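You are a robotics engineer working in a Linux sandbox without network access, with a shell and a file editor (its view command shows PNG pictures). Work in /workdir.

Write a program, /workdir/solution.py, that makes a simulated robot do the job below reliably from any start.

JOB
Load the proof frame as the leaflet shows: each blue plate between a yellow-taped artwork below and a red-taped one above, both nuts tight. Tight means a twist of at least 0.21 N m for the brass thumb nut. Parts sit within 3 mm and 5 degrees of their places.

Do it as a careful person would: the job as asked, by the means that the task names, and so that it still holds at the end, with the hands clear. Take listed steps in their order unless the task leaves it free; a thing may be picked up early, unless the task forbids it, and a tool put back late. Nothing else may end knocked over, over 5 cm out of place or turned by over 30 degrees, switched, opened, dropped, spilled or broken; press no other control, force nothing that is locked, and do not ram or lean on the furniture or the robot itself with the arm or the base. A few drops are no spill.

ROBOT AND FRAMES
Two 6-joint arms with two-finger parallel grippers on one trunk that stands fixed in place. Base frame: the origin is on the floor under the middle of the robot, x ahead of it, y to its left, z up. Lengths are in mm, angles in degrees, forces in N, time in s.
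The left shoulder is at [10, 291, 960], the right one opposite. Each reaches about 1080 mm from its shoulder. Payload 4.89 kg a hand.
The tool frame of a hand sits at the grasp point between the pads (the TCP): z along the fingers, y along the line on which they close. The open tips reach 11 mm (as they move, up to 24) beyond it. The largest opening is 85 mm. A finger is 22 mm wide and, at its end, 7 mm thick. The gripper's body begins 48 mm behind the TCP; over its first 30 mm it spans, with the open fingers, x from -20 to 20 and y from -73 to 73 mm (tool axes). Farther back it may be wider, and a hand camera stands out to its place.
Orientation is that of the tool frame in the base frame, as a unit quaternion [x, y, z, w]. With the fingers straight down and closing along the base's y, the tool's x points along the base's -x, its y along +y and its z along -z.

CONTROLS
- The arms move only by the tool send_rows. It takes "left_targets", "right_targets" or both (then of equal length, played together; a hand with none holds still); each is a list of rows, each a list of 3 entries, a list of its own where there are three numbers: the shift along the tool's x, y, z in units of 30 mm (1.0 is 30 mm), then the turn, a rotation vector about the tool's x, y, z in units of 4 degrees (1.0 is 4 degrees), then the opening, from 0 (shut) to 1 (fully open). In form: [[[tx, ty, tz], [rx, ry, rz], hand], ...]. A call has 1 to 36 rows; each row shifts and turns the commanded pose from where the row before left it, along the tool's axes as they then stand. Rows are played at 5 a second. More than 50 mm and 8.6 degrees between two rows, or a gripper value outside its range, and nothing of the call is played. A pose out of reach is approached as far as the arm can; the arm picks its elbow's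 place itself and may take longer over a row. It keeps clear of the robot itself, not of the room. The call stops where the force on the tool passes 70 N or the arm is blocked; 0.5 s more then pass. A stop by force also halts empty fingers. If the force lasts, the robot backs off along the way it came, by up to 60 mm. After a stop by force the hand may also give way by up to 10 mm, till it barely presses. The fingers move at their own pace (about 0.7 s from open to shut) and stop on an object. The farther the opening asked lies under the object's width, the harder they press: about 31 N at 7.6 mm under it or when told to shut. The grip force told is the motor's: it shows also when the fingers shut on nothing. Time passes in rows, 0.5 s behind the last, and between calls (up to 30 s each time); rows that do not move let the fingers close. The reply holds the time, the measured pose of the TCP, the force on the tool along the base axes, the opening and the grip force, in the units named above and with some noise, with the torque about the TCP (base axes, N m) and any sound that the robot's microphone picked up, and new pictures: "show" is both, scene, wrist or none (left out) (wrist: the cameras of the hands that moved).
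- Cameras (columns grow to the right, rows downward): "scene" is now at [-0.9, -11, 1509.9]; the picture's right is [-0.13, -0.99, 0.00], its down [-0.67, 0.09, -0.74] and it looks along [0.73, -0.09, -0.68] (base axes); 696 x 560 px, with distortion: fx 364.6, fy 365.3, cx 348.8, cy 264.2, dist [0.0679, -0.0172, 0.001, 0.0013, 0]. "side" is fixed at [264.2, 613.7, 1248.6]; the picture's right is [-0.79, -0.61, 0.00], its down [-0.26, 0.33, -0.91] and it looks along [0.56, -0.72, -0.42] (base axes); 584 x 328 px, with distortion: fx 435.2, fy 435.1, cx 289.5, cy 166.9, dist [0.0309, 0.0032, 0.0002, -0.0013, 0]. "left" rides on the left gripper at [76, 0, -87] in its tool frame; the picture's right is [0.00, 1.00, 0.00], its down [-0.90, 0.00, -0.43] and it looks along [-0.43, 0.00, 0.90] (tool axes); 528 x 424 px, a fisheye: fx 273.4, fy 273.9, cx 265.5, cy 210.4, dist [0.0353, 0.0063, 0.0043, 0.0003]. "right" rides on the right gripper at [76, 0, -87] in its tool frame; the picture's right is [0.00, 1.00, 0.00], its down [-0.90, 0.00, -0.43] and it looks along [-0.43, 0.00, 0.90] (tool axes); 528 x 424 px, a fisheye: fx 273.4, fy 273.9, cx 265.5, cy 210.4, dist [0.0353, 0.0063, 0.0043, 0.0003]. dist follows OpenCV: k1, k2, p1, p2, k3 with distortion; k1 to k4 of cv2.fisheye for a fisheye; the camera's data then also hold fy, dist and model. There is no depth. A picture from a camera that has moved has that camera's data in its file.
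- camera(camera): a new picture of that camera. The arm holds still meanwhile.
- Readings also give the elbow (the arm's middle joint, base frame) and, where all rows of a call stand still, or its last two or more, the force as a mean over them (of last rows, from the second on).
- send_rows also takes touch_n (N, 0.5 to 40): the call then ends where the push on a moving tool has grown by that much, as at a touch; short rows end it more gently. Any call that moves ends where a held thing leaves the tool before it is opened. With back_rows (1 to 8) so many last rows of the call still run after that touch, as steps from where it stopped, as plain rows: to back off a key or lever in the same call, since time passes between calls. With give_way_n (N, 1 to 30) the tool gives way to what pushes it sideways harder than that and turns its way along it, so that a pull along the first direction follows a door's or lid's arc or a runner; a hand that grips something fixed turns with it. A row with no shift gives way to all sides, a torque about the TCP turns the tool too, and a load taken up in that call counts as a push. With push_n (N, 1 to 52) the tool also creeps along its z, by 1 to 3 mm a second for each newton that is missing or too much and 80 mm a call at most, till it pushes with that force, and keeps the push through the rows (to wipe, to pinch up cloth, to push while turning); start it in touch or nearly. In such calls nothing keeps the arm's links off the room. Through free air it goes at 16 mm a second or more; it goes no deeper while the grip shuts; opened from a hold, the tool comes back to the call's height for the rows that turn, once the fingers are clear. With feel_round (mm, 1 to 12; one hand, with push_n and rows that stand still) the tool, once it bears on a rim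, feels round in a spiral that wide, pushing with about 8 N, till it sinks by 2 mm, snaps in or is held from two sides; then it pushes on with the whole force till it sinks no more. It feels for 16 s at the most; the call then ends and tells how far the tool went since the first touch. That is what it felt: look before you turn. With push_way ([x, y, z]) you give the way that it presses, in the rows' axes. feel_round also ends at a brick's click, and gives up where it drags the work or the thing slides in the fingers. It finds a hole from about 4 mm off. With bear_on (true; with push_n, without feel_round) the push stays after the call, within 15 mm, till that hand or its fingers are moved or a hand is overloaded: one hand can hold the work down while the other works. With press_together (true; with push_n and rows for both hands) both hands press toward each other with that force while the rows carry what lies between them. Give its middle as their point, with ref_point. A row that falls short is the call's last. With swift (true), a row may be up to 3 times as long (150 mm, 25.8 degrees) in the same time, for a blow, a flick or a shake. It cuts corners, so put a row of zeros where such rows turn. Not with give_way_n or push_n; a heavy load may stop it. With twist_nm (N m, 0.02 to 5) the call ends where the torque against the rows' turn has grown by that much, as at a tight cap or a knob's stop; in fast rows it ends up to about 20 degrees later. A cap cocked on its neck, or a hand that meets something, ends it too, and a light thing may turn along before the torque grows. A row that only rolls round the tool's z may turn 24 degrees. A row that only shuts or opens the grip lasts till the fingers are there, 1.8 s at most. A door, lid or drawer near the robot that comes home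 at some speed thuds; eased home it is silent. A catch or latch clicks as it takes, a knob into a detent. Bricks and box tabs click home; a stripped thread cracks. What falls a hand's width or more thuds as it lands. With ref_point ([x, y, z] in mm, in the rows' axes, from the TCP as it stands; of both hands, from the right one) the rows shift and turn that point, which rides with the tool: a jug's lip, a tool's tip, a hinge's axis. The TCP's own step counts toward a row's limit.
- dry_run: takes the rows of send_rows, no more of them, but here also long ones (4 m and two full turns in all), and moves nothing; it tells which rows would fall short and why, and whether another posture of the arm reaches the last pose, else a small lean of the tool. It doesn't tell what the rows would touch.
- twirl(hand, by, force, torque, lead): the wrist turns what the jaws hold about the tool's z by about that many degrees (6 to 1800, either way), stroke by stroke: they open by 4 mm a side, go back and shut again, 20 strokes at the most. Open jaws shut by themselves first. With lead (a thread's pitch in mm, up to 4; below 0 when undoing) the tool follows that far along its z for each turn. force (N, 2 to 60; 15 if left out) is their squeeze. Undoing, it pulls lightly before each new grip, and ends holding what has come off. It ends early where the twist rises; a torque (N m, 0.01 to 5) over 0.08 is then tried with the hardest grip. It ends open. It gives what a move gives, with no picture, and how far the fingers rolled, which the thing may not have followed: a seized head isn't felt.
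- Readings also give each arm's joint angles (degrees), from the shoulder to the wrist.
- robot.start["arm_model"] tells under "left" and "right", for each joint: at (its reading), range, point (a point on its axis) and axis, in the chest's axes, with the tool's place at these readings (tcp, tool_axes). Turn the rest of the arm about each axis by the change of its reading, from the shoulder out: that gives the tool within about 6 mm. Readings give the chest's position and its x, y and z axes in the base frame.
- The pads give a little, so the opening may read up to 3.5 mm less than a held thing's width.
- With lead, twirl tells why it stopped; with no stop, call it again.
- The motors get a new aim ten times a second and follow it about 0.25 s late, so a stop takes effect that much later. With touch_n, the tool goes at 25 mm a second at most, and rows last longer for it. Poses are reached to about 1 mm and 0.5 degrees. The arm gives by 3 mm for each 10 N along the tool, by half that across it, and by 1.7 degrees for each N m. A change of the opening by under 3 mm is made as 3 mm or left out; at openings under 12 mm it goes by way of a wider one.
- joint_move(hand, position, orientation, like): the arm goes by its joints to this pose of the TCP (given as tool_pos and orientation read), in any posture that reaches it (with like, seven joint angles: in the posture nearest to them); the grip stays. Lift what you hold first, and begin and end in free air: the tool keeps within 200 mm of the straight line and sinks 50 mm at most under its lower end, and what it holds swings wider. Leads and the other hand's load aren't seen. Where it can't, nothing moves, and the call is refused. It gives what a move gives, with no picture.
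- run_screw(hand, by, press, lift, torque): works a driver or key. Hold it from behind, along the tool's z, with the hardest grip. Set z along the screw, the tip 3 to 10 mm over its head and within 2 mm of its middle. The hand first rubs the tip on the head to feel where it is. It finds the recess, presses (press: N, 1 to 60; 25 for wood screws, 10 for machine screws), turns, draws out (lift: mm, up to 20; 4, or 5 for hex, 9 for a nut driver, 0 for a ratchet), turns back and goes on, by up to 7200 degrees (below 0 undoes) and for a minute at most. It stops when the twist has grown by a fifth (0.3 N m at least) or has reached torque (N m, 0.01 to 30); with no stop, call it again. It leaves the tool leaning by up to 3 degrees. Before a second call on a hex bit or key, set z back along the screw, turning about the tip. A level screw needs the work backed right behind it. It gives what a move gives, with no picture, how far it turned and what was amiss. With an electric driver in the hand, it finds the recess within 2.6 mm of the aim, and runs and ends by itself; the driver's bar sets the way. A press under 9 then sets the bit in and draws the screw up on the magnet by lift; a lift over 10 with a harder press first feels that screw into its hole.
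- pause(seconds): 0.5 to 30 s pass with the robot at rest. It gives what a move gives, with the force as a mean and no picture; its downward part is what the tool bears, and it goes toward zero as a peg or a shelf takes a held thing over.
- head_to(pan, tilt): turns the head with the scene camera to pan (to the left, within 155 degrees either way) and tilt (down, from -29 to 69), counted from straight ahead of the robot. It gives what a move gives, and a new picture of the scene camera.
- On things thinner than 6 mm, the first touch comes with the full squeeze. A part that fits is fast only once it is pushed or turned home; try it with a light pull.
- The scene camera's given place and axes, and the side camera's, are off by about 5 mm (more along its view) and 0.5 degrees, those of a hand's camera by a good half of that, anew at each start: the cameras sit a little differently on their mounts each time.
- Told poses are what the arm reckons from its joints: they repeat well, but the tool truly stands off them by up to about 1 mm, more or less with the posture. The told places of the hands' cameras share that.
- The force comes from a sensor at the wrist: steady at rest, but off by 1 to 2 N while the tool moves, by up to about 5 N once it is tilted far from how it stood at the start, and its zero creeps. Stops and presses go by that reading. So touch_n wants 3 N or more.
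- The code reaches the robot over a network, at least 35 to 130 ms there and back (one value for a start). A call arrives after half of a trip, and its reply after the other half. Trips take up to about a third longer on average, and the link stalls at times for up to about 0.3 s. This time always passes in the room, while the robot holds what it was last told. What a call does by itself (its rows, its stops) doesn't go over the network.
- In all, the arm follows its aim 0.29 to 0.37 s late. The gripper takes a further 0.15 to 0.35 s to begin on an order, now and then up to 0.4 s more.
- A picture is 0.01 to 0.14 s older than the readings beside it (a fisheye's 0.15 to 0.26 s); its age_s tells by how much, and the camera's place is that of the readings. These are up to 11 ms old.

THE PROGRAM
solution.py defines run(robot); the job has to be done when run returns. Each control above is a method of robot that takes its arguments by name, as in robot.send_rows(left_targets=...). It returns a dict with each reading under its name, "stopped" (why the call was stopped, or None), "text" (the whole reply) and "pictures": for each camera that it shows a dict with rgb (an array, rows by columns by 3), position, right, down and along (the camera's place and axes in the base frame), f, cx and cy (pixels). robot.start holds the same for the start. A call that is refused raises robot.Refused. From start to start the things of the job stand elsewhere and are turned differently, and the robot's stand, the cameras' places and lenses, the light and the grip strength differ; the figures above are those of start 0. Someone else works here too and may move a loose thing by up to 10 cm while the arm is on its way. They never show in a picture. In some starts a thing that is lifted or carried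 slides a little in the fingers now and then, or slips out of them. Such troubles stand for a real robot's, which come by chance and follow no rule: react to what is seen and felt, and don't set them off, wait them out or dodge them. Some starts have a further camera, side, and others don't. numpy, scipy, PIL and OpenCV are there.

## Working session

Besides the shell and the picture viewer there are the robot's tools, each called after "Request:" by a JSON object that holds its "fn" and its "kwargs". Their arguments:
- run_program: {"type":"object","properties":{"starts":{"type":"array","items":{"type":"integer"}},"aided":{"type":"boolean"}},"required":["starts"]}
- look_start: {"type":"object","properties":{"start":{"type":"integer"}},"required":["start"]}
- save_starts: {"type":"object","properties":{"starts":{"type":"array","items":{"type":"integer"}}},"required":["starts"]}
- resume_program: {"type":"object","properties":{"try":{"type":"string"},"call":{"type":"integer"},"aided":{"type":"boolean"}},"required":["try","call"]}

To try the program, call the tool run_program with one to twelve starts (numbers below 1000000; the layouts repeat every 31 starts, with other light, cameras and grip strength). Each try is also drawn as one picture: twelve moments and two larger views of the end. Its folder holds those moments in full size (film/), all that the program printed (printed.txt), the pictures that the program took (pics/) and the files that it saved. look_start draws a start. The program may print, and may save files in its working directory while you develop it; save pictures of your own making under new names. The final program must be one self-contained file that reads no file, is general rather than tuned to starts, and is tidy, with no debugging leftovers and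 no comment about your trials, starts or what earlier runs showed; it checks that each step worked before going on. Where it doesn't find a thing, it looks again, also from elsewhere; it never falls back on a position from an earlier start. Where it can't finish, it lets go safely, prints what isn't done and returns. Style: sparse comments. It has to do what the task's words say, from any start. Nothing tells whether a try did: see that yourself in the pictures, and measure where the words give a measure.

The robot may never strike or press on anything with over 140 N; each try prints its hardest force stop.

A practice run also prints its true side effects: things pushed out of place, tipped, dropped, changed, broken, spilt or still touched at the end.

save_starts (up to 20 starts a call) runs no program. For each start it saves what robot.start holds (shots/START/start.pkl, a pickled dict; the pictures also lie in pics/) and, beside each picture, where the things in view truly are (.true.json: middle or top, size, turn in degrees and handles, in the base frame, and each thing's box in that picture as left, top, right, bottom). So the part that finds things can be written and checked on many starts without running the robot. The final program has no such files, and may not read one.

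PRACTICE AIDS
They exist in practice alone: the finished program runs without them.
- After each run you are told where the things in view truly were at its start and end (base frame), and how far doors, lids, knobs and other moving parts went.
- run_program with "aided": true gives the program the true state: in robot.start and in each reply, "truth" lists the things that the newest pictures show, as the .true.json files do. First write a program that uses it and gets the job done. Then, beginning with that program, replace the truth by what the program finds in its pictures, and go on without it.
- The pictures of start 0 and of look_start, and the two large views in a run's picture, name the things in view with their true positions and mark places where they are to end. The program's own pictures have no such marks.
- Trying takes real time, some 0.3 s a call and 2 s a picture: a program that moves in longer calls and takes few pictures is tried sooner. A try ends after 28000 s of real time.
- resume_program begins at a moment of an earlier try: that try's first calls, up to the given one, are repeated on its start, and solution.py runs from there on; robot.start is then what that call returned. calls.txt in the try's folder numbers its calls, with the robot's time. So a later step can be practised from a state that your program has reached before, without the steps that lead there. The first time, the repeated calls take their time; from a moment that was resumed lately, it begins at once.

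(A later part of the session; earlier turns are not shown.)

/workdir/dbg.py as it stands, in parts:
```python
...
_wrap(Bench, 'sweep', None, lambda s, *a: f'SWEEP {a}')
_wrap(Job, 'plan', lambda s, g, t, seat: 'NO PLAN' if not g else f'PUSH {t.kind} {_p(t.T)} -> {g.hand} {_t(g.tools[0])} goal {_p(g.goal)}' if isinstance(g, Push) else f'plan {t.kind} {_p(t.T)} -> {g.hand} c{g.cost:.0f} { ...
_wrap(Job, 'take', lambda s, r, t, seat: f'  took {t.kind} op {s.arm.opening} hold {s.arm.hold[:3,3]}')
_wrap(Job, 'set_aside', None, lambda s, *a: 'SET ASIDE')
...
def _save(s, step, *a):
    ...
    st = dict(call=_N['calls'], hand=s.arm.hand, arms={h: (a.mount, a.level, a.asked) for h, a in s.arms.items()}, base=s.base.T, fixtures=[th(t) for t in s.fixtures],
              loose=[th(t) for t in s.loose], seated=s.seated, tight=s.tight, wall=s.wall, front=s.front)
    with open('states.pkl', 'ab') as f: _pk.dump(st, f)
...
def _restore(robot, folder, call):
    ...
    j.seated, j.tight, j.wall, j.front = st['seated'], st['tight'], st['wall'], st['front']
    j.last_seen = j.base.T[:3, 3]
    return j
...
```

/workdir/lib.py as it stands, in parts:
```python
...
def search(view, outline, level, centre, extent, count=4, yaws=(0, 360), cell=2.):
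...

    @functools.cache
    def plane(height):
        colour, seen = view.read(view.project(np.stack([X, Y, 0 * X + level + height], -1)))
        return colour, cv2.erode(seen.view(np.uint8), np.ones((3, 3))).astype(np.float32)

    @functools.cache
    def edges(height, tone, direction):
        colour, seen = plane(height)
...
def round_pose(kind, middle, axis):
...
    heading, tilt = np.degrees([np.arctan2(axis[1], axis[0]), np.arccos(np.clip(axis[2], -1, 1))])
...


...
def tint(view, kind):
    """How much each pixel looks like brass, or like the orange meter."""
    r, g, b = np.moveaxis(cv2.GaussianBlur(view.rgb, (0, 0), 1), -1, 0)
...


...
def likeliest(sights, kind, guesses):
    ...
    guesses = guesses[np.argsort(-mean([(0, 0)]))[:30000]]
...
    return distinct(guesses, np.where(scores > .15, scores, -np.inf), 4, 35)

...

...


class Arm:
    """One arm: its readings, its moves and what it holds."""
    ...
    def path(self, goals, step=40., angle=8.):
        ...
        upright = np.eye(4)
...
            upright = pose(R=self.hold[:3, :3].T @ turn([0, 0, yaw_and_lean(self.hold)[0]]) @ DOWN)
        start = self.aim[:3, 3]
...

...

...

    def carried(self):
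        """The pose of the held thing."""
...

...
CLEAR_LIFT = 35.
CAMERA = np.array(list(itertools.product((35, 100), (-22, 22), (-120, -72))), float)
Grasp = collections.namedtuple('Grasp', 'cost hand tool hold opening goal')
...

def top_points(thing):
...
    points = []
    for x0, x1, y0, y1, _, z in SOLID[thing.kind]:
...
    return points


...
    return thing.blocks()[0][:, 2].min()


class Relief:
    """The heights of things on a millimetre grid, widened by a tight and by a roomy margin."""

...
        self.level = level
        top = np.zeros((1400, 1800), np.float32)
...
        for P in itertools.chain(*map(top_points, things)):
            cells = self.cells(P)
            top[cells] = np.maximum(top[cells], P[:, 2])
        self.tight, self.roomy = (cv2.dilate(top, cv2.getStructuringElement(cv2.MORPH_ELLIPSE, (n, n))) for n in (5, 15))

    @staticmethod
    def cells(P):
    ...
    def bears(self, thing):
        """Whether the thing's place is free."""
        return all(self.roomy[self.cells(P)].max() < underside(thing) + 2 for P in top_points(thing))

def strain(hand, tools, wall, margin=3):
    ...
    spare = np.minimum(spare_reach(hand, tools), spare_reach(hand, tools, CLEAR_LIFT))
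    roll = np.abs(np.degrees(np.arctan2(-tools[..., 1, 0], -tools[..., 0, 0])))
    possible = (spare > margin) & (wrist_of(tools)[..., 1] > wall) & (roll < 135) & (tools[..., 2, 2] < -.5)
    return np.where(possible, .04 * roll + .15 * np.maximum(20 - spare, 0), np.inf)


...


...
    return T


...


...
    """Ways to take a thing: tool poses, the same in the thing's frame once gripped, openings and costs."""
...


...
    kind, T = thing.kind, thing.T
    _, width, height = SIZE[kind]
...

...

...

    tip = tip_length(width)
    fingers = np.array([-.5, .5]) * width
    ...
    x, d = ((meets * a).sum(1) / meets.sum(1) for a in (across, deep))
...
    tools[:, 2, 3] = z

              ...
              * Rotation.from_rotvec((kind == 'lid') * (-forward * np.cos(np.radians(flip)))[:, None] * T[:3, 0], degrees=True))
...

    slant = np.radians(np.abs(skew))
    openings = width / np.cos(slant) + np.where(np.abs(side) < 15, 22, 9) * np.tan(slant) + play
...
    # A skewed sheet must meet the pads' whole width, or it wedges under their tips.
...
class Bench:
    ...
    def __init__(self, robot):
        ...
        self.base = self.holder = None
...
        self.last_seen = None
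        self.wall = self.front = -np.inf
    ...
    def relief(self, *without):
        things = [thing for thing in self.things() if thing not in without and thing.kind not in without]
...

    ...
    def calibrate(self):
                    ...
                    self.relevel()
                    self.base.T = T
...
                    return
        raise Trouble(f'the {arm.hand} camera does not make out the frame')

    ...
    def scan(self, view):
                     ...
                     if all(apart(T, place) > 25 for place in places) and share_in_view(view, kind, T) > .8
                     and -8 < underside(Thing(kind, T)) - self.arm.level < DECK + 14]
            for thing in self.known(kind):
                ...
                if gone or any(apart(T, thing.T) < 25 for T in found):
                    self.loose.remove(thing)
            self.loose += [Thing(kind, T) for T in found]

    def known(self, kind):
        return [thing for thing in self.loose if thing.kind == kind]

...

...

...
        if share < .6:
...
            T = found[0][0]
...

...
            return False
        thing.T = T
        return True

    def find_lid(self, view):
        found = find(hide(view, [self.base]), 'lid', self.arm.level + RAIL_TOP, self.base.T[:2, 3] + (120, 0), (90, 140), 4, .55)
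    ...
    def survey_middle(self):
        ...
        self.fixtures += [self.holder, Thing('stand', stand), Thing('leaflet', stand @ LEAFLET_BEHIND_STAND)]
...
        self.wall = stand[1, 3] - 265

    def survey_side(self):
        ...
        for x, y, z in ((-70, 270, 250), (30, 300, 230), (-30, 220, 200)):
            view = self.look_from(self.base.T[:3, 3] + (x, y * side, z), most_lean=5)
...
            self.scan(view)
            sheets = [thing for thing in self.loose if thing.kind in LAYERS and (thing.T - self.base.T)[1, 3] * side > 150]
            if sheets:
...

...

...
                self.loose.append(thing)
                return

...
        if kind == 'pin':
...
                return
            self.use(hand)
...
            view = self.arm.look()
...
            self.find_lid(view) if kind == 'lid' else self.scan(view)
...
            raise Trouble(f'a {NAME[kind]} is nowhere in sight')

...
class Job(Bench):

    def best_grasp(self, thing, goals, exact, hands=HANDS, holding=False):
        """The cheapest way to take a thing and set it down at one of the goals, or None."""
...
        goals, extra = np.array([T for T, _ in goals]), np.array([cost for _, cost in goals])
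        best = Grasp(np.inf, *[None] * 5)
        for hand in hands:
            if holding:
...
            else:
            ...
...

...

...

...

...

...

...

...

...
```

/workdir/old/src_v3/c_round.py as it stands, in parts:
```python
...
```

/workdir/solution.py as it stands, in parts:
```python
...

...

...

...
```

```bash
cd /workdir && python - <<'E'
from ed import *
CR='src/c_round.py'
sub(CR,'''    r, g, b = np.moveaxis(cv2.GaussianBlur(view.rgb, (0, 0), 1), -1, 0)
    return np.clip((r - b - .06) / .12, 0, 1) * ((g - b > .55 * (r - b)) == (kind == 'nut'))
''','''    r, g, b = np.moveaxis(cv2.GaussianBlur(view.rgb, (0, 0), 1), -1, 0)
    likeness = np.clip((r - b - .06) / .12, 0, 1) * ((g - b > .55 * (r - b)) == (kind == 'nut')) * view.mask
    return cv2.GaussianBlur(cv2.morphologyEx(likeness, cv2.MORPH_CLOSE, np.ones((21, 21))), (0, 0), 3)
''')
sub(CR,"scores = mean(inside) - mean(around)\n","scores = mean(inside) - mean(around) + .05 * guesses[:, 1, 2].round()\n")
sub(CR,'''    heading, tilt = np.degrees([np.arctan2(axis[1], axis[0]), np.arccos(np.clip(axis[2], -1, 1))])
''','''    heading, tilt = np.degrees([np.arctan2(axis[1], axis[0]), np.arccos(np.clip(axis[2], -1, 1))])
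    if abs(wrap(4 * tilt)) < 4 * 6:
        tilt = 90 * round(tilt / 90)
''')
sub(CR,'''    return pose(middle - axis * SIZE[kind][2] / 2, turn([0, 0, heading]) @ turn([0, tilt, 0]))
''','''    return pose(middle, turn([0, 0, heading]) @ turn([0, tilt, 0])) @ pose((0, 0, -SIZE[kind][2] / 2))
''')
sub(CR,'''    """The pose of a round part, with y level."""''','''    """The pose of a round part, with y level. It is set straight if it nearly stands or lies."""''')

# arm
sub(D,'''        if self.held:
            upright =''','''        if self.held and self.held.kind not in ROUND:
            upright =''')
sub(D,'''    def carried(self):''','''    def grips(self, width):
        return abs(self.opening - width) < 4.5

    def keeps_hold(self):
        return bool(self.held) and self.grips(grip_width(self.held.kind, self.hold))

    def carried(self):''')
sub(D,'''class Arm:''','''def grip_width(kind, hold):
    """The width between the jaws, which may also take a pin by its ends."""
    return SIZE[kind][2 if abs(hold[2, 1]) > .7 else 1]


class Arm:''')

# planner
between(E,"# For each kind: the height of the pinch","CLEAR_LIFT",'''# For flat parts: the heights of the fingertips above the part's underside.
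TIP_HEIGHTS = {'yellow': (-6, -3), 'blue': (-6, -3), 'red': (-6, -3), 'lid': (-4, -1)}
# For round parts: where along their axis they may be pinched, and where on the pads (sideways, and in from the tip).
PINCHES = {'pin': (25, 17, 8), 'meter': (17, 10.5, 6), 'nut': (10, 8)}
PAD_SPOTS = [(0, 6), (0, 4), (0, 2.5)] + [(side * x, depth) for x, depth in ((4, 3.5), (8, 2.7), (9.3, 4)) for side in (-1, 1)]
LEANS = np.unique(np.outer((-1, 1), (0, 2, 4, 6, 9, 12, 16, 20, 25, 30, 35, 40, 45, 50, 55)))
''')
between(E,"def top_points","    @staticmethod",'''def top_points(thing):
    """Points on the upper faces of a thing, the highest last."""
    points = []
    for x0, x1, y0, y1, _, z in SOLID[thing.kind]:
        slices = np.arange(0, z + .1, .7) if thing.kind in ROUND and tilt_of(thing.T) > 1 else z
        P = np.stack(np.meshgrid(np.arange(x0, x1 + .1, .7), np.arange(y0, y1 + .1, .7), slices), -1).reshape(-1, 3)
        P = apply(thing.T, P[norm(P[:, :2]) <= x1] if thing.kind in ROUND else P)
        points.append(P[np.argsort(P[:, 2])])
    return points


def underside(thing):
    return thing.blocks()[0][:, 2].min()


class Relief:
    """The heights of things on a millimetre grid, widened by a tight and by a roomy margin."""

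    def __init__(self, things, level, front=0):
        self.level = level
        top = np.zeros((1400, 1800), np.float32)
        top[int(max(front, 0)):] = level - 1.6
        for P in itertools.chain(*map(top_points, things)):
            cells = self.cells(P)
            top[cells] = np.maximum(top[cells], P[:, 2])
        self.tight, self.roomy = (cv2.dilate(top, cv2.getStructuringElement(cv2.MORPH_ELLIPSE, (n, n))) for n in (5, 15))

''')
sub(E,"< thing.T[2, 3] + 2 for P","< underside(thing) + 2 for P")
sub(E,"(roll < 135)\n","(roll < 135) & (tools[..., 2, 2] < -.5)\n")
between(E,"def on_bench","    tip = tip_length(width)",'''def combinations(*ranges):
    return (a.ravel().astype(float) for a in np.meshgrid(*ranges))


def poses(positions, rotations):
    T = np.tile(np.eye(4), (len(positions), 1, 1))
    T[:, :3, :3], T[:, :3, 3] = rotations, positions
    return T


def lean_cost(lean, R):
    """Leaning costs more with the camera on the low side."""
    return np.abs(lean) * np.where(R[:, 2, 0] < -.01, 1.3, 1)


def grasps(thing, level, front):
    """Ways to take a thing: tool poses, the same in the thing's frame once gripped, openings and costs."""
    return round_grasps(thing, level) if thing.kind in ROUND else flat_grasps(thing, level, front)


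def round_grasps(thing, level):
    kind, T = thing.kind, thing.T
    _, width, height = SIZE[kind]
    axis = T[:3, 2]
    heading = np.degrees(np.arctan2(axis[1], axis[0])) * (tilt_of(T) > 1)
    yaw, lean, spot, pinch, play = combinations(range(0, 360, 15), LEANS, range(len(PAD_SPOTS)), PINCHES[kind], (17, 9))
    x, depth = np.array(PAD_SPOTS)[spot.astype(int)].T
    R = Rotation.from_euler('ZY', np.stack([heading + yaw, lean], 1), degrees=True).as_matrix() @ DOWN
    closing = R[:, :, 1]
    by_ends = (np.abs(closing @ axis) > .99) & (pinch == 17) & (kind == 'pin')
    span = np.where(by_ends, height, width)
    middle = T[:3, 3] + np.outer(pinch, axis)
    tools = poses(middle - R[:, :, 0] * x[:, None] - R[:, :, 2] * (tip_length(span) - depth)[:, None], R)

    # Closing jaws square the part up.
    z = np.where(by_ends[:, None], axis, axis - closing * (closing @ axis)[:, None]) + 1e-9 * UP
    z /= norm(z)[:, None]
    y = np.where(by_ends[:, None], T[:3, 1], closing)
    gripped = poses(middle - z * pinch[:, None], np.stack([np.cross(y, z), y, z], 2))

    corner = middle[:, 2] + depth * R[:, 2, 2] - 11 * np.abs(R[:, 2, 0]) - x * R[:, 2, 0]
    keep = (by_ends | (np.abs(closing @ axis) < .2) & (np.abs(x) < 9)) & (corner > level - .5)
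    cost = (lean_cost(lean, R) + 2 * (6 - depth) + 1.2 * np.abs(x) + 6 * (play < 10) + 30 * by_ends
            + 2 * (pinch != PINCHES[kind][0]))
    return tools[keep], np.linalg.inv(gripped[keep]) @ tools[keep], (span + play)[keep], cost[keep]


def flat_grasps(thing, level, front):
    kind, T = thing.kind, thing.T
    _, width, height = SIZE[kind]
    pinch, places = height / 2, (-58, -45, -30, -15, -7, 0, 7, 15, 30, 45, 58)
    if kind == 'lid':
        ranges = (0,), (-9, -6, -3, 0, 3, 6, 9), (-8, 0, 8)
    elif T[2, 3] < level + 2:
        ranges = (0,), (0,), places
    else:
        ranges = (-25, -12, 0, 12, 25), (-8, -4, 0, 4, 8), places
    flip, skew, forward, along, side, depth, play = combinations((0, 180), *ranges, LEANS[2:-2], TIP_HEIGHTS[kind], (14, 7))
    R = (Rotation.from_euler('ZXY', np.stack([yaw_of(T) + flip + skew, forward, side], 1), degrees=True).as_matrix()
         @ DOWN)

''')
sub(E,'''    tools = np.tile(np.eye(4), (len(R), 1, 1))
    tools[:, :3, :3], tools[:, :3, 3] = R, middle - R[:, :, 0] * x[:, None] - R[:, :, 2] * d[:, None]
''','''    tools = poses(middle - R[:, :, 0] * x[:, None] - R[:, :, 2] * d[:, None], R)
''')
sub(E,'''    settled = tools.copy()
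    settled[:, :3, :3] = settle.as_matrix() @ R
    settled[:, :3, 3] = middle + settle.apply(tools[:, :3, 3] - middle)
''','''    settled = poses(middle + settle.apply(tools[:, :3, 3] - middle), settle.as_matrix() @ R)
''')
sub(E,'''    cost = (np.abs(side) * np.where(R[:, 2, 0] < -.01, 1.3, 1) + 4 * np.abs(forward) + .4 * np.abs(along)
            + 1.5 * np.abs(skew) + 4 * (depth != depths[0]) + 6 * (play != plays[0]) + 30 * np.maximum(2.5 - overlap, 0))''',
'''    cost = (lean_cost(side, R) + 4 * np.abs(forward) + .4 * np.abs(along) + 1.5 * np.abs(skew)
            + 4 * (depth > depth.min()) + 6 * (play < 10) + 30 * np.maximum(2.5 - overlap, 0))''')

# bench
sub(F,"self.fixtures, self.loose, self.seated, self.tight = [], [], [], []\n","self.fixtures, self.loose, self.seated, self.tight, self.lookouts = [], [], [], [], []\n")
sub(F,"return Relief(things, self.arm.level)","return Relief(things, self.arm.level, self.front)")
sub(F,'''                    self.base.T = T
                    return
''','''                    self.base.T = T
                    self.lookouts += [(arm.hand, view) for view in views[:2]]
                    return
''')
sub(F,'''most_lean=5)
            self.scan(view)
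''','''most_lean=5)
            self.lookouts.append((self.arm.hand, view))
            self.scan(view)
''')
sub(F,"-8 < Thing(kind, T).blocks()[0][:, 2].min() - self.arm.level < DECK + 14]","-8 < underside(Thing(kind, T)) - self.arm.level < DECK + 14]")
sub(F,"self.loose += [Thing('pin', self.holder.T @ pose((x, 0, 0))) for x in SOCKETS]\n","self.loose += [Thing('pin', T) for T in self.sockets()]\n")
sub(F,'''    def find_lid(self, view):''','''    def sockets(self):
        return [self.holder.T @ pose((x, 0, 0)) for x in SOCKETS]

    def in_holder(self, thing):
        return thing.kind == 'pin' and any(norm((T - thing.T)[:3, 3]) < 3 for T in self.sockets())

    def check_holder(self, view):
        """Keeps the poses of the holder and of the pins in it up to date."""
        T, share = refit([view], 'holder', self.holder.T)
        if share < .6:
            found = find(hide(view, [self.base]), 'holder', self.arm.level, T[:2, 3], 130, 3, .65)
            if not found:
                raise Trouble('the holder of the pins is not where it was')
            T = found[0][0]
        for pin in [pin for pin in self.loose if self.in_holder(pin)]:
            pin.T = T @ inverse(self.holder.T) @ pin.T
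        self.holder.T = T

    def look_round(self, thing):
        """Measures a round part that may lie in any way. False if it is not there."""
        middle = middle_of(thing)
        above = np.r_[middle[:2], max(middle[2] + 60, self.arm.level + 78)]
        views = [self.look_from(above + offset, most_lean=30) for offset in ((20, -60, 0), (20, 60, 0), (65, 0, 0))]
        standing_pin = thing.kind == 'pin' and tilt_of(thing.T) < 1
        guesses = self.relief(thing).guesses(thing.kind, middle[:2], 5 if standing_pin else 14)
        T, share = locate(views, thing.kind, guesses[guesses[:, 1, 2] == 1] if standing_pin else guesses)
        if share < (.25 if thing.kind != 'pin' else .02 if standing_pin else .07):
            return False
        thing.T = T
        return True

    def find_lid(self, view):''')
between(F,"    def sweep(self, kind, near=None):",None,'''    def count_pins(self):
        """Looks which sockets of the holder have a pin."""
        self.use(self.nearest_hand(self.holder.T[:3, 3]))
        view = self.look_from(self.holder.T[:3, 3] + (10, 0, 130))
        self.check_holder(view)
        self.loose = [thing for thing in self.loose if not self.in_holder(thing)]
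        self.loose += [Thing('pin', T) for T in self.sockets() if is_filled(view, raised(T, 12))]

    def pick_out(self, kind, pictures):
        """Looks for a tumbled round part in pairs of pictures from the survey and from now."""
        others = [thing for thing in self.loose + self.fixtures if thing.kind in SIZE and thing.kind != 'lid' or thing.kind == 'leaflet']
        others += [thing for thing in self.placed() if thing.kind in ROUND] + [Thing('pin', T) for T in self.sockets()] * (kind == 'pin')
        views = [(before, hide(view, others)) for before, view in pictures]
        sights = [(view, changes(before, view, self.arm.level) if kind == 'pin' else tint(view, kind)) for before, view in views]
        guesses = self.relief('leaflet').guesses(kind, self.base.T[:2, 3] - (20, 0), (200, 440), 2.5)
        for guess in likeliest(sights, kind, guesses):
            thing = Thing(kind, round_pose(kind, *guess))
            self.use(self.nearest_hand(guess[0] + 70 * UP))
            if self.look_round(thing):
                self.loose.append(thing)
                return

    def sweep(self, kind):
        """Looks for a part that has gone missing, from all the places of the survey."""
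        count, pictures = len(self.known(kind)), []
        if kind == 'pin':
            self.count_pins()
        hands = self.hands()
        for hand, before in sorted(self.lookouts, key=lambda lookout: hands.index(lookout[0])):
            if len(self.known(kind)) > count:
                return
            self.use(hand)
            self.travel(before.tool, 85)
            view = self.arm.look()
            pictures.append((before, view))
            self.find_lid(view) if kind == 'lid' else self.scan(view)
        if kind in ROUND and len(self.known(kind)) <= count:
            self.pick_out(kind, pictures)
        if len(self.known(kind)) <= count:
            raise Trouble(f'a {NAME[kind]} is nowhere in sight')
''')

# job
between(G,"    def ways_to_lie","    def cost_to_take",'''    def best_grasp(self, thing, goals, exact, hands=HANDS, holding=False):
        """The cheapest way to take a thing and set it down at one of the goals, or None."""
        kind, here = thing.kind, self.relief(thing)
        there = self.relief(thing, *LAYERS) if exact and kind in LAYERS else here
        goals, extra = np.array([T for T, _ in goals]), np.array([cost for _, cost in goals])
        best = Grasp(np.inf, *[None] * 5)
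        for hand in hands:
            if holding:
                tools, holds, openings, costs = [self.arm.T], self.arm.hold[None], [None], np.zeros(1)
            else:
                tools, holds, openings, costs = grasps(thing, self.arm.level, self.front)
                costs = costs + strain(hand, tools, self.wall) + 6 * (hand != self.arm.hand)
            if exact and kind in LAYERS:
                costs = np.where(np.abs(holds[:, 2, 1]) < .1, costs, np.inf)
            for i in np.argsort(costs):
                width = grip_width(kind, holds[i])
                if costs[i] + extra.min() >= best.cost:
                    break
                cost = costs[i] + (0 if holding else here.crowding(tools[i], openings[i], width))
                if cost >= best.cost:
                    continue
                ends = goals @ (holds[i] if exact or kind in ROUND else levelled(holds[i]))
                totals = cost + extra + strain(hand, ends, self.wall - 6 * holding, 4 - 4 * holding)
                if not exact:
                    totals[(ends[:, 2] @ extremes(width).T).min(1) < self.arm.level - .6 - 2 * holding] = np.inf
                for j in np.argsort(totals):
                    if totals[j] >= best.cost:
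                        break
                    total = totals[j] + there.crowding(raised(ends[j], 2 * holding), width + 10, width)
                    if total < best.cost:
                        best = Grasp(total, hand, tools[i], holds[i], openings[i], goals[j])
        return best if best.hand else None

    def to_seat(self, thing, seat, **options):
        if thing.kind in ROUND and tilt_of(thing.T) > 1:
            return None
        yaws = range(0, 360, 15) if thing.kind in ROUND else (0,)
        return self.best_grasp(thing, [(self.base.T @ seat @ flat(0, 0, 0, yaw), 0) for yaw in yaws], True, **options)

    def resting_places(self, thing, tilt):
        """Free poses for a thing. Round parts rest on the bench with their axis at this tilt."""
        kind, level = thing.kind, self.arm.level
        racks = [rack.T for rack in self.fixtures if rack.kind == 'rack']
        if kind in LAYERS:
            spots = [T @ flat(x, 0, RAIL_TOP, yaw) for T in racks for x in range(-105, 106, 15) for yaw in (-90, 90)]
        elif kind == 'lid':
            spots = [stand.T @ flat(0, y, RAIL_TOP, yaw) for stand in self.fixtures if stand.kind == 'stand'
                     for y in (0, -14) for yaw in (0, 180)]
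            spots += [T @ flat(x, 0, RAIL_TOP, yaw) for T in racks if T[1, 3] > self.base.T[1, 3]
                      for x in (-110, -90, -65) for yaw in (-90, 90)]
        else:
            height = SIZE[kind][1 if tilt == 90 else 2] / 2
            axes = [turn([0, 0, yaw])[:, 0] for yaw in (90, 135, -135, -90)] if tilt == 90 else [UP * (1 - tilt / 90)]
            spots = [round_pose(kind, (self.base.T[0, 3] + x, self.base.T[1, 3] + y, level + height), axis)
                     for x in (-145, -115, -85) for y in range(-180, 241, 30) for axis in axes]
        relief = self.relief(thing)
        return [T for T in spots if relief.bears(Thing(kind, T))]

    def to_rest(self, thing, seat, rising=False, **options):
        """A way to a free spot from which the thing gets on with a fresh grip.

        A tumbled round part rises by a quarter turn if it can."""
        tilt = 90 * round(tilt_of(thing.T) / 90)
        for new_tilt in sorted({max(tilt - 90, 0)} | (set() if rising else {tilt})):
            spots = self.resting_places(thing, new_tilt)
            yaws = (0,) if thing.kind not in ROUND else (0, 180) if new_tilt == 90 else range(0, 360, 45)
            for _ in range(8):
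                goals = [(T @ flat(0, 0, 0, yaw), .05 * (apart(T, self.base.T @ seat) + apart(T, thing.T)))
                         for T in spots for yaw in yaws]
                grasp = goals and self.best_grasp(thing, goals, False, **options)
                if not grasp:
                    break
                was, thing.T = thing.T, grasp.goal
                onward = self.to_rest(thing, seat, rising=True) if new_tilt else self.to_seat(thing, seat)
                thing.T = was
                if onward:
                    return grasp
                axis = 2 if thing.kind in ROUND else 0
                spots = [T for T in spots if apart(T, grasp.goal) > 40 or T[:3, axis] @ grasp.goal[:3, axis] < .9]
        return None

''')
sub(E,"def top_points(thing):",'''@functools.cache
def extremes(opening):
    """The corners of the hand, as homogeneous points."""
    return np.array([(*p, 1) for block in gripper_blocks(opening) + [CAMERA] for p in block])


def top_points(thing):''')
sub(G,"on_bench(thing, self.arm.level)","underside(thing) < self.arm.level + 4")
between(G,"    def inspect(self","    def touch_bench",'''    def inspect(self, thing, plan):
        """Measures a thing from close by, with the hand that is to take it."""
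        self.use(plan.hand if plan else self.nearest_hand(thing.T[:3, 3]))
        kind = thing.kind
        if self.in_holder(thing):
            self.check_holder(self.close_view(thing, plan))
            return
        tumbled = kind == 'pin' or kind in ROUND and tilt_of(thing.T) > 1
        if not (not tumbled and self.look_square(thing, plan) or kind in ROUND and self.look_round(thing)):
            self.loose.remove(thing)
            raise Trouble(f'the {NAME[kind]} is not where it was')

    def close_view(self, thing, plan):
        if not isinstance(plan, Grasp):
            return self.look_from(thing.T[:3, 3] + (-20, 0, 130), most_lean=30)
        self.travel(raised(plan.tool, 65), plan.opening)
        return self.arm.look()

    def look_square(self, thing, plan):
        """Measures a part that lies the right way up. False if it is not there."""
        kind = thing.kind
        if kind == 'lid':
            views = [self.look_from(apply(thing.T, (x, 0, 0)) + (-25, 0, 115), most_lean=30) for x in (-110, 110)]
            self.check_base(views)
        else:
            views = [self.close_view(thing, plan)]
        least = .8 if kind in ROUND else .6
        T, share = refit(views, kind, thing.T)
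        if share < least:
            for T, _ in find(views[0], kind, thing.T[2, 3], thing.T[:2, 3], 30, least=.5)[:1]:
                T, share = refit(views, kind, T)
        if share >= least:
            thing.T = facing_its_holes(views, T) if kind == 'lid' else T
        return share >= least

''')
sub(G,"arm, width = self.use(grasp.hand), SIZE[thing.kind][1]","arm, width = self.use(grasp.hand), grip_width(thing.kind, grasp.hold)")
sub(G,'''        if abs(arm.opening - width) > 4:
            raise Trouble(f'the grip missed the {NAME[thing.kind]}')
''','''        self.loose.remove(thing)
        if not arm.grips(width):
            raise Trouble(f'the grip missed the {NAME[thing.kind]}')
''')
sub(G,'''        arm.held, arm.hold = thing, grasp.hold @ pose(slip)
        self.loose.remove(thing)
''','''        arm.held, arm.hold = thing, grasp.hold @ pose(slip)
''')
sub(G,'''        if abs(arm.opening - SIZE[kind][1]) > 5:
            raise Trouble(f'the {NAME[kind]} slipped out')''','''        if not arm.keeps_hold():
            raise Trouble(f'the {NAME[kind]} slipped out')''')
sub(G,'''        thing = arm.held
        self.release()
        thing.T = flat(*thing.T[:2, 3], grasp.goal[2, 3], yaw_of(thing.T))
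''','''        thing = arm.held
        self.release()
        thing.T = pose((*thing.T[:2, 3], grasp.goal[2, 3]), grasp.goal[:3, :3])
''')
sub(G,"and abs(arm.opening - SIZE[kind][1]) < 5:\n                return True","and arm.keeps_hold():\n                return True")
sub(G,'''        if thing.kind == 'pin':
            return True
''','''        if thing.kind == 'pin':
            return is_filled(self.arm.look(), raised(T, 16))
''')
sub(G,"self.sweep(kind, self.last_seen)","self.sweep(kind)")
sub(G,"if arm.held and abs(arm.opening - SIZE[arm.held.kind][1]) < 5:","if arm.keeps_hold():")
sub(G,"if abs(arm.opening - SIZE['nut'][1]) > 4:","if not arm.grips(SIZE['nut'][1]):")
E
python build.py lib.py; cat t_plan.py | head -60
```

```text
from dv import *
import time,types
KEY={'yellow':'yellow','red':'red-t','blue':'blue','nut':'nut','meter':'meter','lid':'lid'}
def world(k,tr=None):
    from fake import Fake
    j=Job(Fake(0)); tr=tr or alltruth(k)
    b=[t for t in tr if 'base' in t['name']][0]; lid=[t for t in tr if 'lid' in t['name']][0]['centre']
    j.base=Thing('base',flat(*b['centre'][:2],740,b['yaw'])); j.holder=Thing('holder',flat(lid[0]-240,lid[1]+110,740,90))
    st=flat(*lid[:2],740,-90); j.wall=lid[1]-265
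    j.fixtures=[j.holder,Thing('stand',st),Thing('leaflet',st@LEAFLET_BEHIND_STAND)]+[Thing('rack',flat(lid[0]-135,lid[1]+335*s,740)) for s in (-1,1)]
    j.loose=[Thing('pin',j.holder.T@pose((x,0,0))) for x in SOCKETS]
    for kind,key in KEY.items():
        for t in tr:
            if key in t['name']:
                c=np.array(t['centre'],float); T=flat(*c,t['yaw']); tilt=t.get('tilt',0)
                if tilt>15: T=T@pose(R=turn([-tilt,0,0]))
                elif tilt>3:
                    ry=lid[1]+335*np.sign(c[1]-lid[1]); T=T@pose(R=turn([0,tilt*np.sign(ry-c[1]),0]))
                T=T@pose((0,0,-SIZE[kind][2]/2))
                if tilt<=3: T[2,3]=754 if T[2,3]>748 else 740
                j.loose.append(Thing(kind,T))
    return j
def desc(g,thing):
    y,l=yaw_and_lean(g.tool); y2,l2=yaw_and_lean(g.goal@g.hold)
    return f"{g.hand[0].upper()}{g.cost:.0f}[y{y:.0f} l{l[0]:.0f},{l[1]:.0f} x{g.hold[0,3]:.0f} o{g.opening:.0f}]"
def sim(j,verbose=True):
    out=[];bad=0
    for kind in SEATS:
        seats=list(SEATS[kind]); o=[]
        for _ in range(14):
            if not seats: break
            end=max if j.arm.hand=='left' else min
            thing=end(j.known(kind),key=lambda t:t.T[1,3]); seat=end(seats,key=lambda s:(j.base.T@s)[1,3])
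            g=j.plan(thing,seat)
            if not g: o.append(f'FAIL{thing.T[:3,3].round()}'); j.loose.remove(thing); seats=[s for s in seats if s is not seat]; continue
            if isinstance(g,Push): o.append(f'PUSH{g.hand[0]}[{thing.T[:2,3].round()} {yaw_of(thing.T):.0f}->{g.goal[:2,3].round()} {yaw_of(g.goal):.0f}]'); thing.T=g.goal
            elif apart(g.goal,j.base.T@seat)<1: j.loose.remove(thing); j.seated.append((kind,seat)); seats=[s for s in seats if s is not seat]; o.append(desc(g,thing) if g.cost>50 else g.hand[0].upper())
            else: o.append('relay'+desc(g,thing)+f'->{g.goal[:2,3].round()}'); thing.T=g.goal
            j.arm=j.arms[g.hand]
        out.append(kind+' '+' '.join(o))
    return ' | '.join(out)
if __name__=='__main__':
    for k in map(int,sys.argv[1:]):
        t0=time.time(); j=world(abs(k)%100); j.base.T=j.base.T@flat(0,0,0,180*(k>=100)); print(k,sim(j),round(time.time()-t0))
```

```bash
cd /workdir && python - <<'E'
from ed import *
sub(G,"        thing = end(self.known(kind), key=lambda thing: thing.T[1, 3])\n","        strays = [thing for thing in self.known(kind) if not self.in_holder(thing)]\n        thing = end(strays or self.known(kind), key=lambda thing: thing.T[1, 3])\n")
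E
python build.py lib.py; cat > t_round.py <<'E'
from t_plan import *
def trial(k,kind,tilt,seed):
    rng=np.random.default_rng(seed); j=world(k); b=j.base.T[:3,3]
    j.loose.remove(j.known(kind)[0]); R=j.relief()
    while True:
        p=b[:2]+rng.uniform((-170,-200),(60,220)); h=rng.uniform(0,360); ax=turn([0,0,h])@turn([0,tilt,0])@UP
        fl=max(R.tight[R.cells(np.r_[p,0][None])][0],740); T=round_pose(kind,np.r_[p,fl+SIZE[kind][1 if tilt==90 else 2]/2],ax)
        th=Thing(kind,T)
        if fl<770 and all(R.tight[R.cells(P)].max()<fl+1 or 0 for P in top_points(th)): break
    j.loose.append(th); seat=SEATS[kind][rng.integers(len(SEATS[kind]))]; o=f'{k} {kind} t{tilt} h{h:.0f} {(middle_of(th)-b).round()}: '; t0=time.time()
    for _ in range(6):
        g=j.plan(th,seat)
        if not g: o+='FAIL'; break
        y,l=yaw_and_lean(g.tool); y2,l2=yaw_and_lean(g.goal@g.hold)
        if apart(g.goal,j.base.T@seat)<1: o+=f'{g.hand[0]} seat{g.cost:.0f}'; break
        th.T=g.goal; j.arm=j.arms[g.hand]
        o+=f"{g.hand[0]}{'E' if grip_width(kind,g.hold)>33 else ''}{g.cost:.0f}[y{y:.0f} l{l[0]:.0f},{l[1]:.0f}>y{y2:.0f} l{l2[0]:.0f},{l2[1]:.0f}] t{tilt_of(g.goal):.0f}@{(middle_of(th)-b)[:2].round()} "
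    return o+f' {time.time()-t0:.0f}s'
if __name__=='__main__':
    from multiprocessing import Pool
    jobs=[(k,kind,t,k*7+i) for kind,t in (('pin',90),('pin',0),('nut',180),('nut',90),('meter',180)) for k in range(0,16,2 if (kind,t)==('pin',90) else 4) for i in range(2 if t==90 and kind=='pin' else 1)]
    for o in Pool(4).starmap(trial,jobs): print(o)
E
nproc; time python t_round.py; python t_plan.py 0 3 7 9
```

```text
2
0 pin t90 h329 [-166.  142.    4.]: r22[y-31 l-0,-0>y-90 l0,-0] t90@[-85.  30.] r69[y90 l0,-30>y-90 l-0,-60] t0@[-85.  30.] r seat0 26s
0 pin t90 h52 [-52. 199.  17.]: r57[y52 l-0,-0>y-90 l0,-0] t90@[-85.  30.] r74[y90 l0,-30>y-90 l-0,-60] t0@[-85.  30.] r seat14 47s
2 pin t90 h253 [ 21. -48.  33.]: r24[y73 l-0,-0>y-45 l-0,0] t90@[-85.  90.] r67[y-45 l-21,21>y-90 l-0,-60] t0@[-85.  90.] r seat0 10s
2 pin t90 h124 [-11. 143.  33.]: r21[y-56 l-0,-0>y-45 l-0,0] t90@[-85. 150.] r67[y-45 l-21,21>y-90 l-0,-60] t0@[-85. 150.] r seat15 35s
4 pin t90 h276 [ 26. 172.  17.]: r57[y96 l-0,-0>y45 l-0,-0] t90@[-85.   0.] r71[y45 l-21,-21>y90 l0,60] t0@[-85.   0.] r seat14 48s
4 pin t90 h187 [-158.   13.    4.]: rE69[y-83 l-0,-0>y0 l0,-0] t90@[-85. -30.] r68[y90 l0,-30>y-90 l-0,-60] t0@[-85. -30.] r seat0 17s
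6 pin t90 h351 [ -10. -160.   33.]: rE78[y-99 l-0,-0>y45 l-0,0] t90@[ -85. -120.] r68[y-45 l-21,21>y90 l0,60] t0@[ -85. -120.] r seat0 11s
6 pin t90 h81 [23. 47. 33.]: r26[y-99 l-0,-0>y45 l-0,-0] t90@[ -85. -120.] r67[y45 l-21,-21>y90 l0,60] t0@[ -85. -120.] r seat14 20s
8 pin t90 h85 [-3. 29. 33.]: r21[y-95 l-0,-0>y45 l-0,-0] t90@[-85.   0.] r67[y45 l-21,-21>y90 l0,60] t0@[-85.   0.] r seat0 8s
8 pin t90 h303 [-13.  -3.  25.]: r47[y-57 l-0,-0>y90 l0,0] t90@[-85. -30.] r70[y-90 l0,30>y90 l0,60] t0@[-85. -60.] r seat14 39s
10 pin t90 h116 [-82. 104.   4.]: r22[y-64 l-0,-0>y45 l-0,-0] t90@[-85.  90.] r81[y45 l-25,-25>y-90 l-0,-55] t0@[-85. 120.] r seat14 30s
10 pin t90 h274 [-112.   22.    4.]: r68[y94 l2,-30>y-45 l42,-42] t0@[-115.   30.] r seat0 8s
12 pin t90 h265 [  33. -104.   17.]: rE61[y-5 l-0,-0>y0 l0,-0] t90@[-85. -30.] r68[y90 l0,-30>y-90 l-0,-60] t0@[-85.   0.] r seat0 13s
12 pin t90 h286 [-60. 170.   4.]: r36[y106 l-0,-0>y-45 l-0,0] t90@[-85. 180.] r91[y-45 l-25,25>y-90 l-0,-55] t0@[-85. 180.] r seat14 48s
14 pin t90 h105 [-106. -181.    4.]: r103[y-75 l-9,34>y-0 l55,-0] t0@[-145.  -90.] r seat14 17s
14 pin t90 h89 [-30. 191.  17.]: r46[y-91 l-0,-0>y-45 l-0,0] t90@[-85. 120.] r76[y-45 l-21,21>y-90 l-0,-60] t0@[-85.  90.] r seat0 26s
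0 pin t0 h15 [-23. -87.  30.]: r seat14 3s
4 pin t0 h276 [ 26. 172.  30.]: r seat16 8s
8 pin t0 h85 [-3. 29. 46.]: r seat0 0s
12 pin t0 h265 [  33. -104.   30.]: r seat0 1s
0 nut t180 h329 [-166.  142.    8.]: r78[y-1 l-35,1>y-45 l39,-39] t90@[-115.  -30.] r63[y-45 l-21,21>y0 l60,-0] t0@[-145.  -60.] r seat0 40s
4 nut t180 h276 [ 26. 172.  20.]: r32[y6 l-0,-0>y0 l0,-0] t180@[-85.   0.] r73[y-45 l-25,25>y-45 l39,-39] t90@[-115.  -90.] r79[y-45 l-25,25>y0 l55,-0] t0@[-115. -120.] r seat0 57s
8 nut t180 h85 [-3. 29. 36.]: r89[y85 l-3,-35>y-45 l39,-39] t90@[-85.   0.] r67[y-45 l-21,21>y-90 l-0,-60] t0@[-115.    0.] r seat4 25s
12 nut t180 h102 [-21. -81.  36.]: r90[y-63 l23,-45>y90 l-0,-40] t90@[-85.  30.] r72[y-90 l0,30>y-90 l-0,-60] t0@[-85.  60.] r seat2 15s
0 nut t90 h329 [-166.  142.   14.]: r24[y-31 l-0,-0>y90 l0,0] t90@[-85.   0.] r72[y-90 l0,30>y0 l60,0] t0@[-145.  -60.] r seat0 22s
4 nut t90 h276 [ 26. 172.  27.]: FAIL 3s
8 nut t90 h85 [-3. 29. 43.]: r73[y-95 l3,30>y-90 l-0,-60] t0@[-115.    0.] r seat4 3s
12 nut t90 h102 [-21. -81.  43.]: r71[y-78 l-6,29>y-90 l-0,-60] t0@[-85.  60.] r seat2 2s
0 meter t180 h329 [-166.  142.   10.]: r64[y-1 l-35,1>y-45 l39,-39] t90@[-115.  -30.] r60[y-45 l-21,21>y0 l60,-0] t0@[-145.  -60.] r seat3 29s
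4 meter t180 h192 [ 31. 199.  24.]: r68[y27 l-31,-16>y-90 l-0,-55] t90@[-85.   0.] r69[y-90 l0,30>y-90 l-0,-60] t0@[-115.    0.] r seat6 18s
8 meter t180 h85 [-3. 29. 40.]: r60[y-5 l-35,3>y-90 l-0,-55] t90@[-85.   0.] r82[y-90 l0,30>y90 l0,60] t0@[-115.  -90.] r seat4 23s
12 meter t180 h102 [-21. -81.  40.]: r60[y-3 l-35,2>y-45 l39,-39] t90@[-115.  -30.] r51[y-45 l-21,21>y-90 l-0,-60] t0@[-85.   0.] r seat3 21s
0 meter R | pin R R R R | yellow R R | blue R L | red L R | lid R | nut R R 14
3 meter R | pin R R R L | yellow L R | blue R L | red PUSHl[[1019.  221.] -125->[986. 185.] -144] relayL44[y36 l-13,-9 x-3 o70]->[910. 235.] L R | lid R | nut R L 15
7 meter R | pin R R R R | yellow R R | blue R L | red relayL53[y89 l0,4 x-59 o70]->[910. 185.] L R | lid R | nut R R 16
9 meter R | pin R R R L | yellow L R | blue R L | red L R | lid R76[y-88 l-8,-30 x6 o70] | nut R L 14
real	3m4.397s
user	5m59.423s
sys	0m1.832s
```

```bash
cd /workdir && python - <<'E'
from ed import *
between(E,"    roll = np.abs(np.degrees(np.arctan2(-tools","\n\ndef combinations",'''    roll = np.abs(np.degrees(np.arctan2(-tools[..., 1, 0], -tools[..., 0, 0])))
    lean = np.degrees(np.arccos(np.clip(-tools[..., 2, 2], -1, 1)))
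    possible = ((spare > margin) & (wrist_of(tools)[..., 1] > wall) & (roll < 135)
                & (lean < MOST_LEAN) & (tools[..., 0, 2] > -.62))
    return np.where(possible, .04 * roll + .15 * np.maximum(20 - spare, 0) + 1.5 * np.maximum(lean - 50, 0), np.inf)
''')
sub(E,"CLEAR_LIFT = 35.\n","MOST_LEAN = 62.\nCLEAR_LIFT = 35.\n")
sub(E,"'nut': (10, 8)}","'nut': (10, 7.5)}")
sub(E,"(pinch == 17) & (kind == 'pin')","(pinch == height / 2) & (abs(axis[2]) < .1)")
sub(D,"which may also take a pin by its ends","which may also take a round part by its ends")
sub(G,'''            for i in np.argsort(costs):
                width''','''            costs[(holds[:, :3, 2] @ goals[:, 2, :3].T).min(1) > -np.cos(np.radians(MOST_LEAN))] = np.inf
            for i in np.argsort(costs):
                width''')
E
python build.py lib.py; python - <<'E'
import cProfile,pstats
from t_round import *
cProfile.run("print(trial(4,'pin',90,28)); print(trial(4,'nut',90,28))",'/tmp/p')
pstats.Stats('/tmp/p').sort_stats('cumtime').print_stats(16)
E
```

```text
4 pin t90 h276 [ 26. 172.  17.]: r57[y96 l-0,-0>y45 l-0,-0] t90@[-85.   0.] r82[y45 l-28,-28>y-45 l35,-35] t0@[-85.   0.] r seat14 25s
4 nut t90 h276 [ 26. 172.  27.]: r64[y6 l-0,-0>y0 l0,-0] t90@[-85. -30.] r67[y-90 l0,-50>y0 l-40,-0] t0@[-85. -30.] r seat0 10s
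Fri Jan  1 15:30:19 2027    /tmp/p

         27682407 function calls (27682371 primitive calls) in 35.010 seconds

   Ordered by: cumulative time
   List reduced from 393 to 16 due to restriction <16>

   ncalls  tottime  percall  cumtime  percall filename:lineno(function)
      3/1    0.000    0.000   35.010   35.010 {built-in method builtins.exec}
        1    0.001    0.001   35.010   35.010 <string>:1(<module>)
        2    0.001    0.001   35.008   17.504 /workdir/t_round.py:2(trial)
        6    0.001    0.000   34.845    5.808 /workdir/lib.py:1515(plan)
       14    0.579    0.041   33.666    2.405 /workdir/lib.py:1383(best_grasp)
       10    0.002    0.000   31.909    3.191 /workdir/lib.py:1417(to_seat)
      6/4    0.011    0.002   24.025    6.006 /workdir/lib.py:1442(to_rest)
    57360    1.340    0.000   15.777    0.000 /workdir/lib.py:893(strain)
    99469    3.412    0.000   15.011    0.000 /workdir/lib.py:856(crowding)
   114720    2.552    0.000   14.005    0.000 /workdir/lib.py:663(spare_reach)
   100871    3.943    0.000    7.138    0.000 /workdir/lib.py:852(cells)
   161971    3.591    0.000    3.624    0.000 /workdir/lib.py:56(apply)
```

```bash
cd /workdir && cat > inject.py <<'E'

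# test harness: lets held things fall
_rng = None; _TAKES = collections.Counter(); _ARMED = [None]
_take0 = Job.take
def _take(self, thing, seat):
    global _rng
    if _rng is None: _rng = np.random.default_rng(int(self.base.T[0, 3] * 10 + self.base.T[1, 3]) + _SEED)
    key = thing.kind, len(self.open_seats(thing.kind)); _ARMED[0] = None
    drop = _TAKES[key] == 0 and _rng.random() < _CHANCE.get(thing.kind, 0)
    _TAKES[key] += 1
    _take0(self, thing, seat)
    if drop: _ARMED[0] = 'lift' if _rng.random() < .15 else 'carry'
Job.take = _take
_move0 = Arm.move
def _move(self, *goals, step=40., rest=0, **options):
    if _ARMED[0] and self.held:
        way = self.path(goals, step); far = apart(way[-1], self.aim) > 40
        if far or _ARMED[0] == 'lift':
            k = int(_rng.uniform(0, len(way) - .5)) if _ARMED[0] == 'carry' else 0
            _ARMED[0] = None; way = (way + [way[-1]] * 4)[:k + 4]; asked = self.asked
            self.play(way, [asked] * k + [min(85, self.opening + 20)] * 4); self.grip(0, 5)
            log('INJECTED DROP', self.held.kind, self.T[:3, 3])
            raise Trouble('dropped')
    return _move0(self, *goals, step=step, rest=rest, **options)
Arm.move = _move
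if _KINDS:
    for _k in list(SEATS):
        if _k not in _KINDS: SEATS[_k] = []
    Job.slack_nuts = lambda s: []
E
python - <<'E'
from ed import *
sub('dbg.py',"_wrap(Job, 'take',","""_wrap(Bench, 'look_round', lambda s, r, t: f'  look_round {t.kind} {r} {middle_of(t)} axis {t.T[:3,2]*10}')
_wrap(Bench, 'count_pins', lambda s, r: f'  count_pins {len(s.known("pin"))}')
_locate = locate
def locate(*a):
    r = _locate(*a); log('  locate', a[1], _p(r[0]), round(r[1], 2)); return r
_likeliest = likeliest
def likeliest(*a):
    r = _likeliest(*a); log('  likeliest', a[1], [(g[0].round().tolist(), g[1].round(1).tolist()) for g in r]); return r
_wrap(Job, 'take',""")
sub('dbg.py',"goal {_p(g.goal)}')\n_wrap(Bench, 'look_round'","goal {_p(g.goal)} end {_t(g.goal @ g.hold)}')\n_wrap(Bench, 'look_round'")
sub('dbg.py',"wall=s.wall, front=s.front)","wall=s.wall, front=s.front, looks=[(h, v.tool) for h, v in s.lookouts])")
sub('dbg.py',"    j.last_seen = j.base","    import types\n    j.lookouts = [(h, types.SimpleNamespace(tool=T)) for h, T in st.get('looks', [])]\n    j.last_seen = j.base")
sub(G,'''        view = arm.look()
        if kind in LAYERS:''','''        view = arm.look()
        if kind == 'pin' and abs(arm.carried()[2, 2]) < .5:
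            self.check_point(view)
        if kind in LAYERS:''')
sub(G,'''    def release(self):''','''    def check_point(self, view):
        """Tells which end of the held pin is the pointed one."""
        T = self.arm.carried()
        ways = [T @ pose((0, 0, 17 + shift), turn([0, flip, 0])) for shift in np.arange(-4, 4.1, .5) for flip in (0, 180)]
        scores, _ = agreement(view, edge_maps(view, 'pin'), 'pin', np.array([(way[:3, 3], way[:3, 2]) for way in ways]))
        log('  point', scores[::2].max(), scores[1::2].max(), scores.argmax())

    def release(self):''')
E
cat > tmp/cfg.py <<'E'

_SEED = 1; _CHANCE = {'pin': .8, 'nut': 1}; _KINDS = ('meter', 'pin', 'nut')
E
python build.py solution.py dbg.py tmp/cfg.py inject.py && python -c "import solution"
```

```text
(no output)
```

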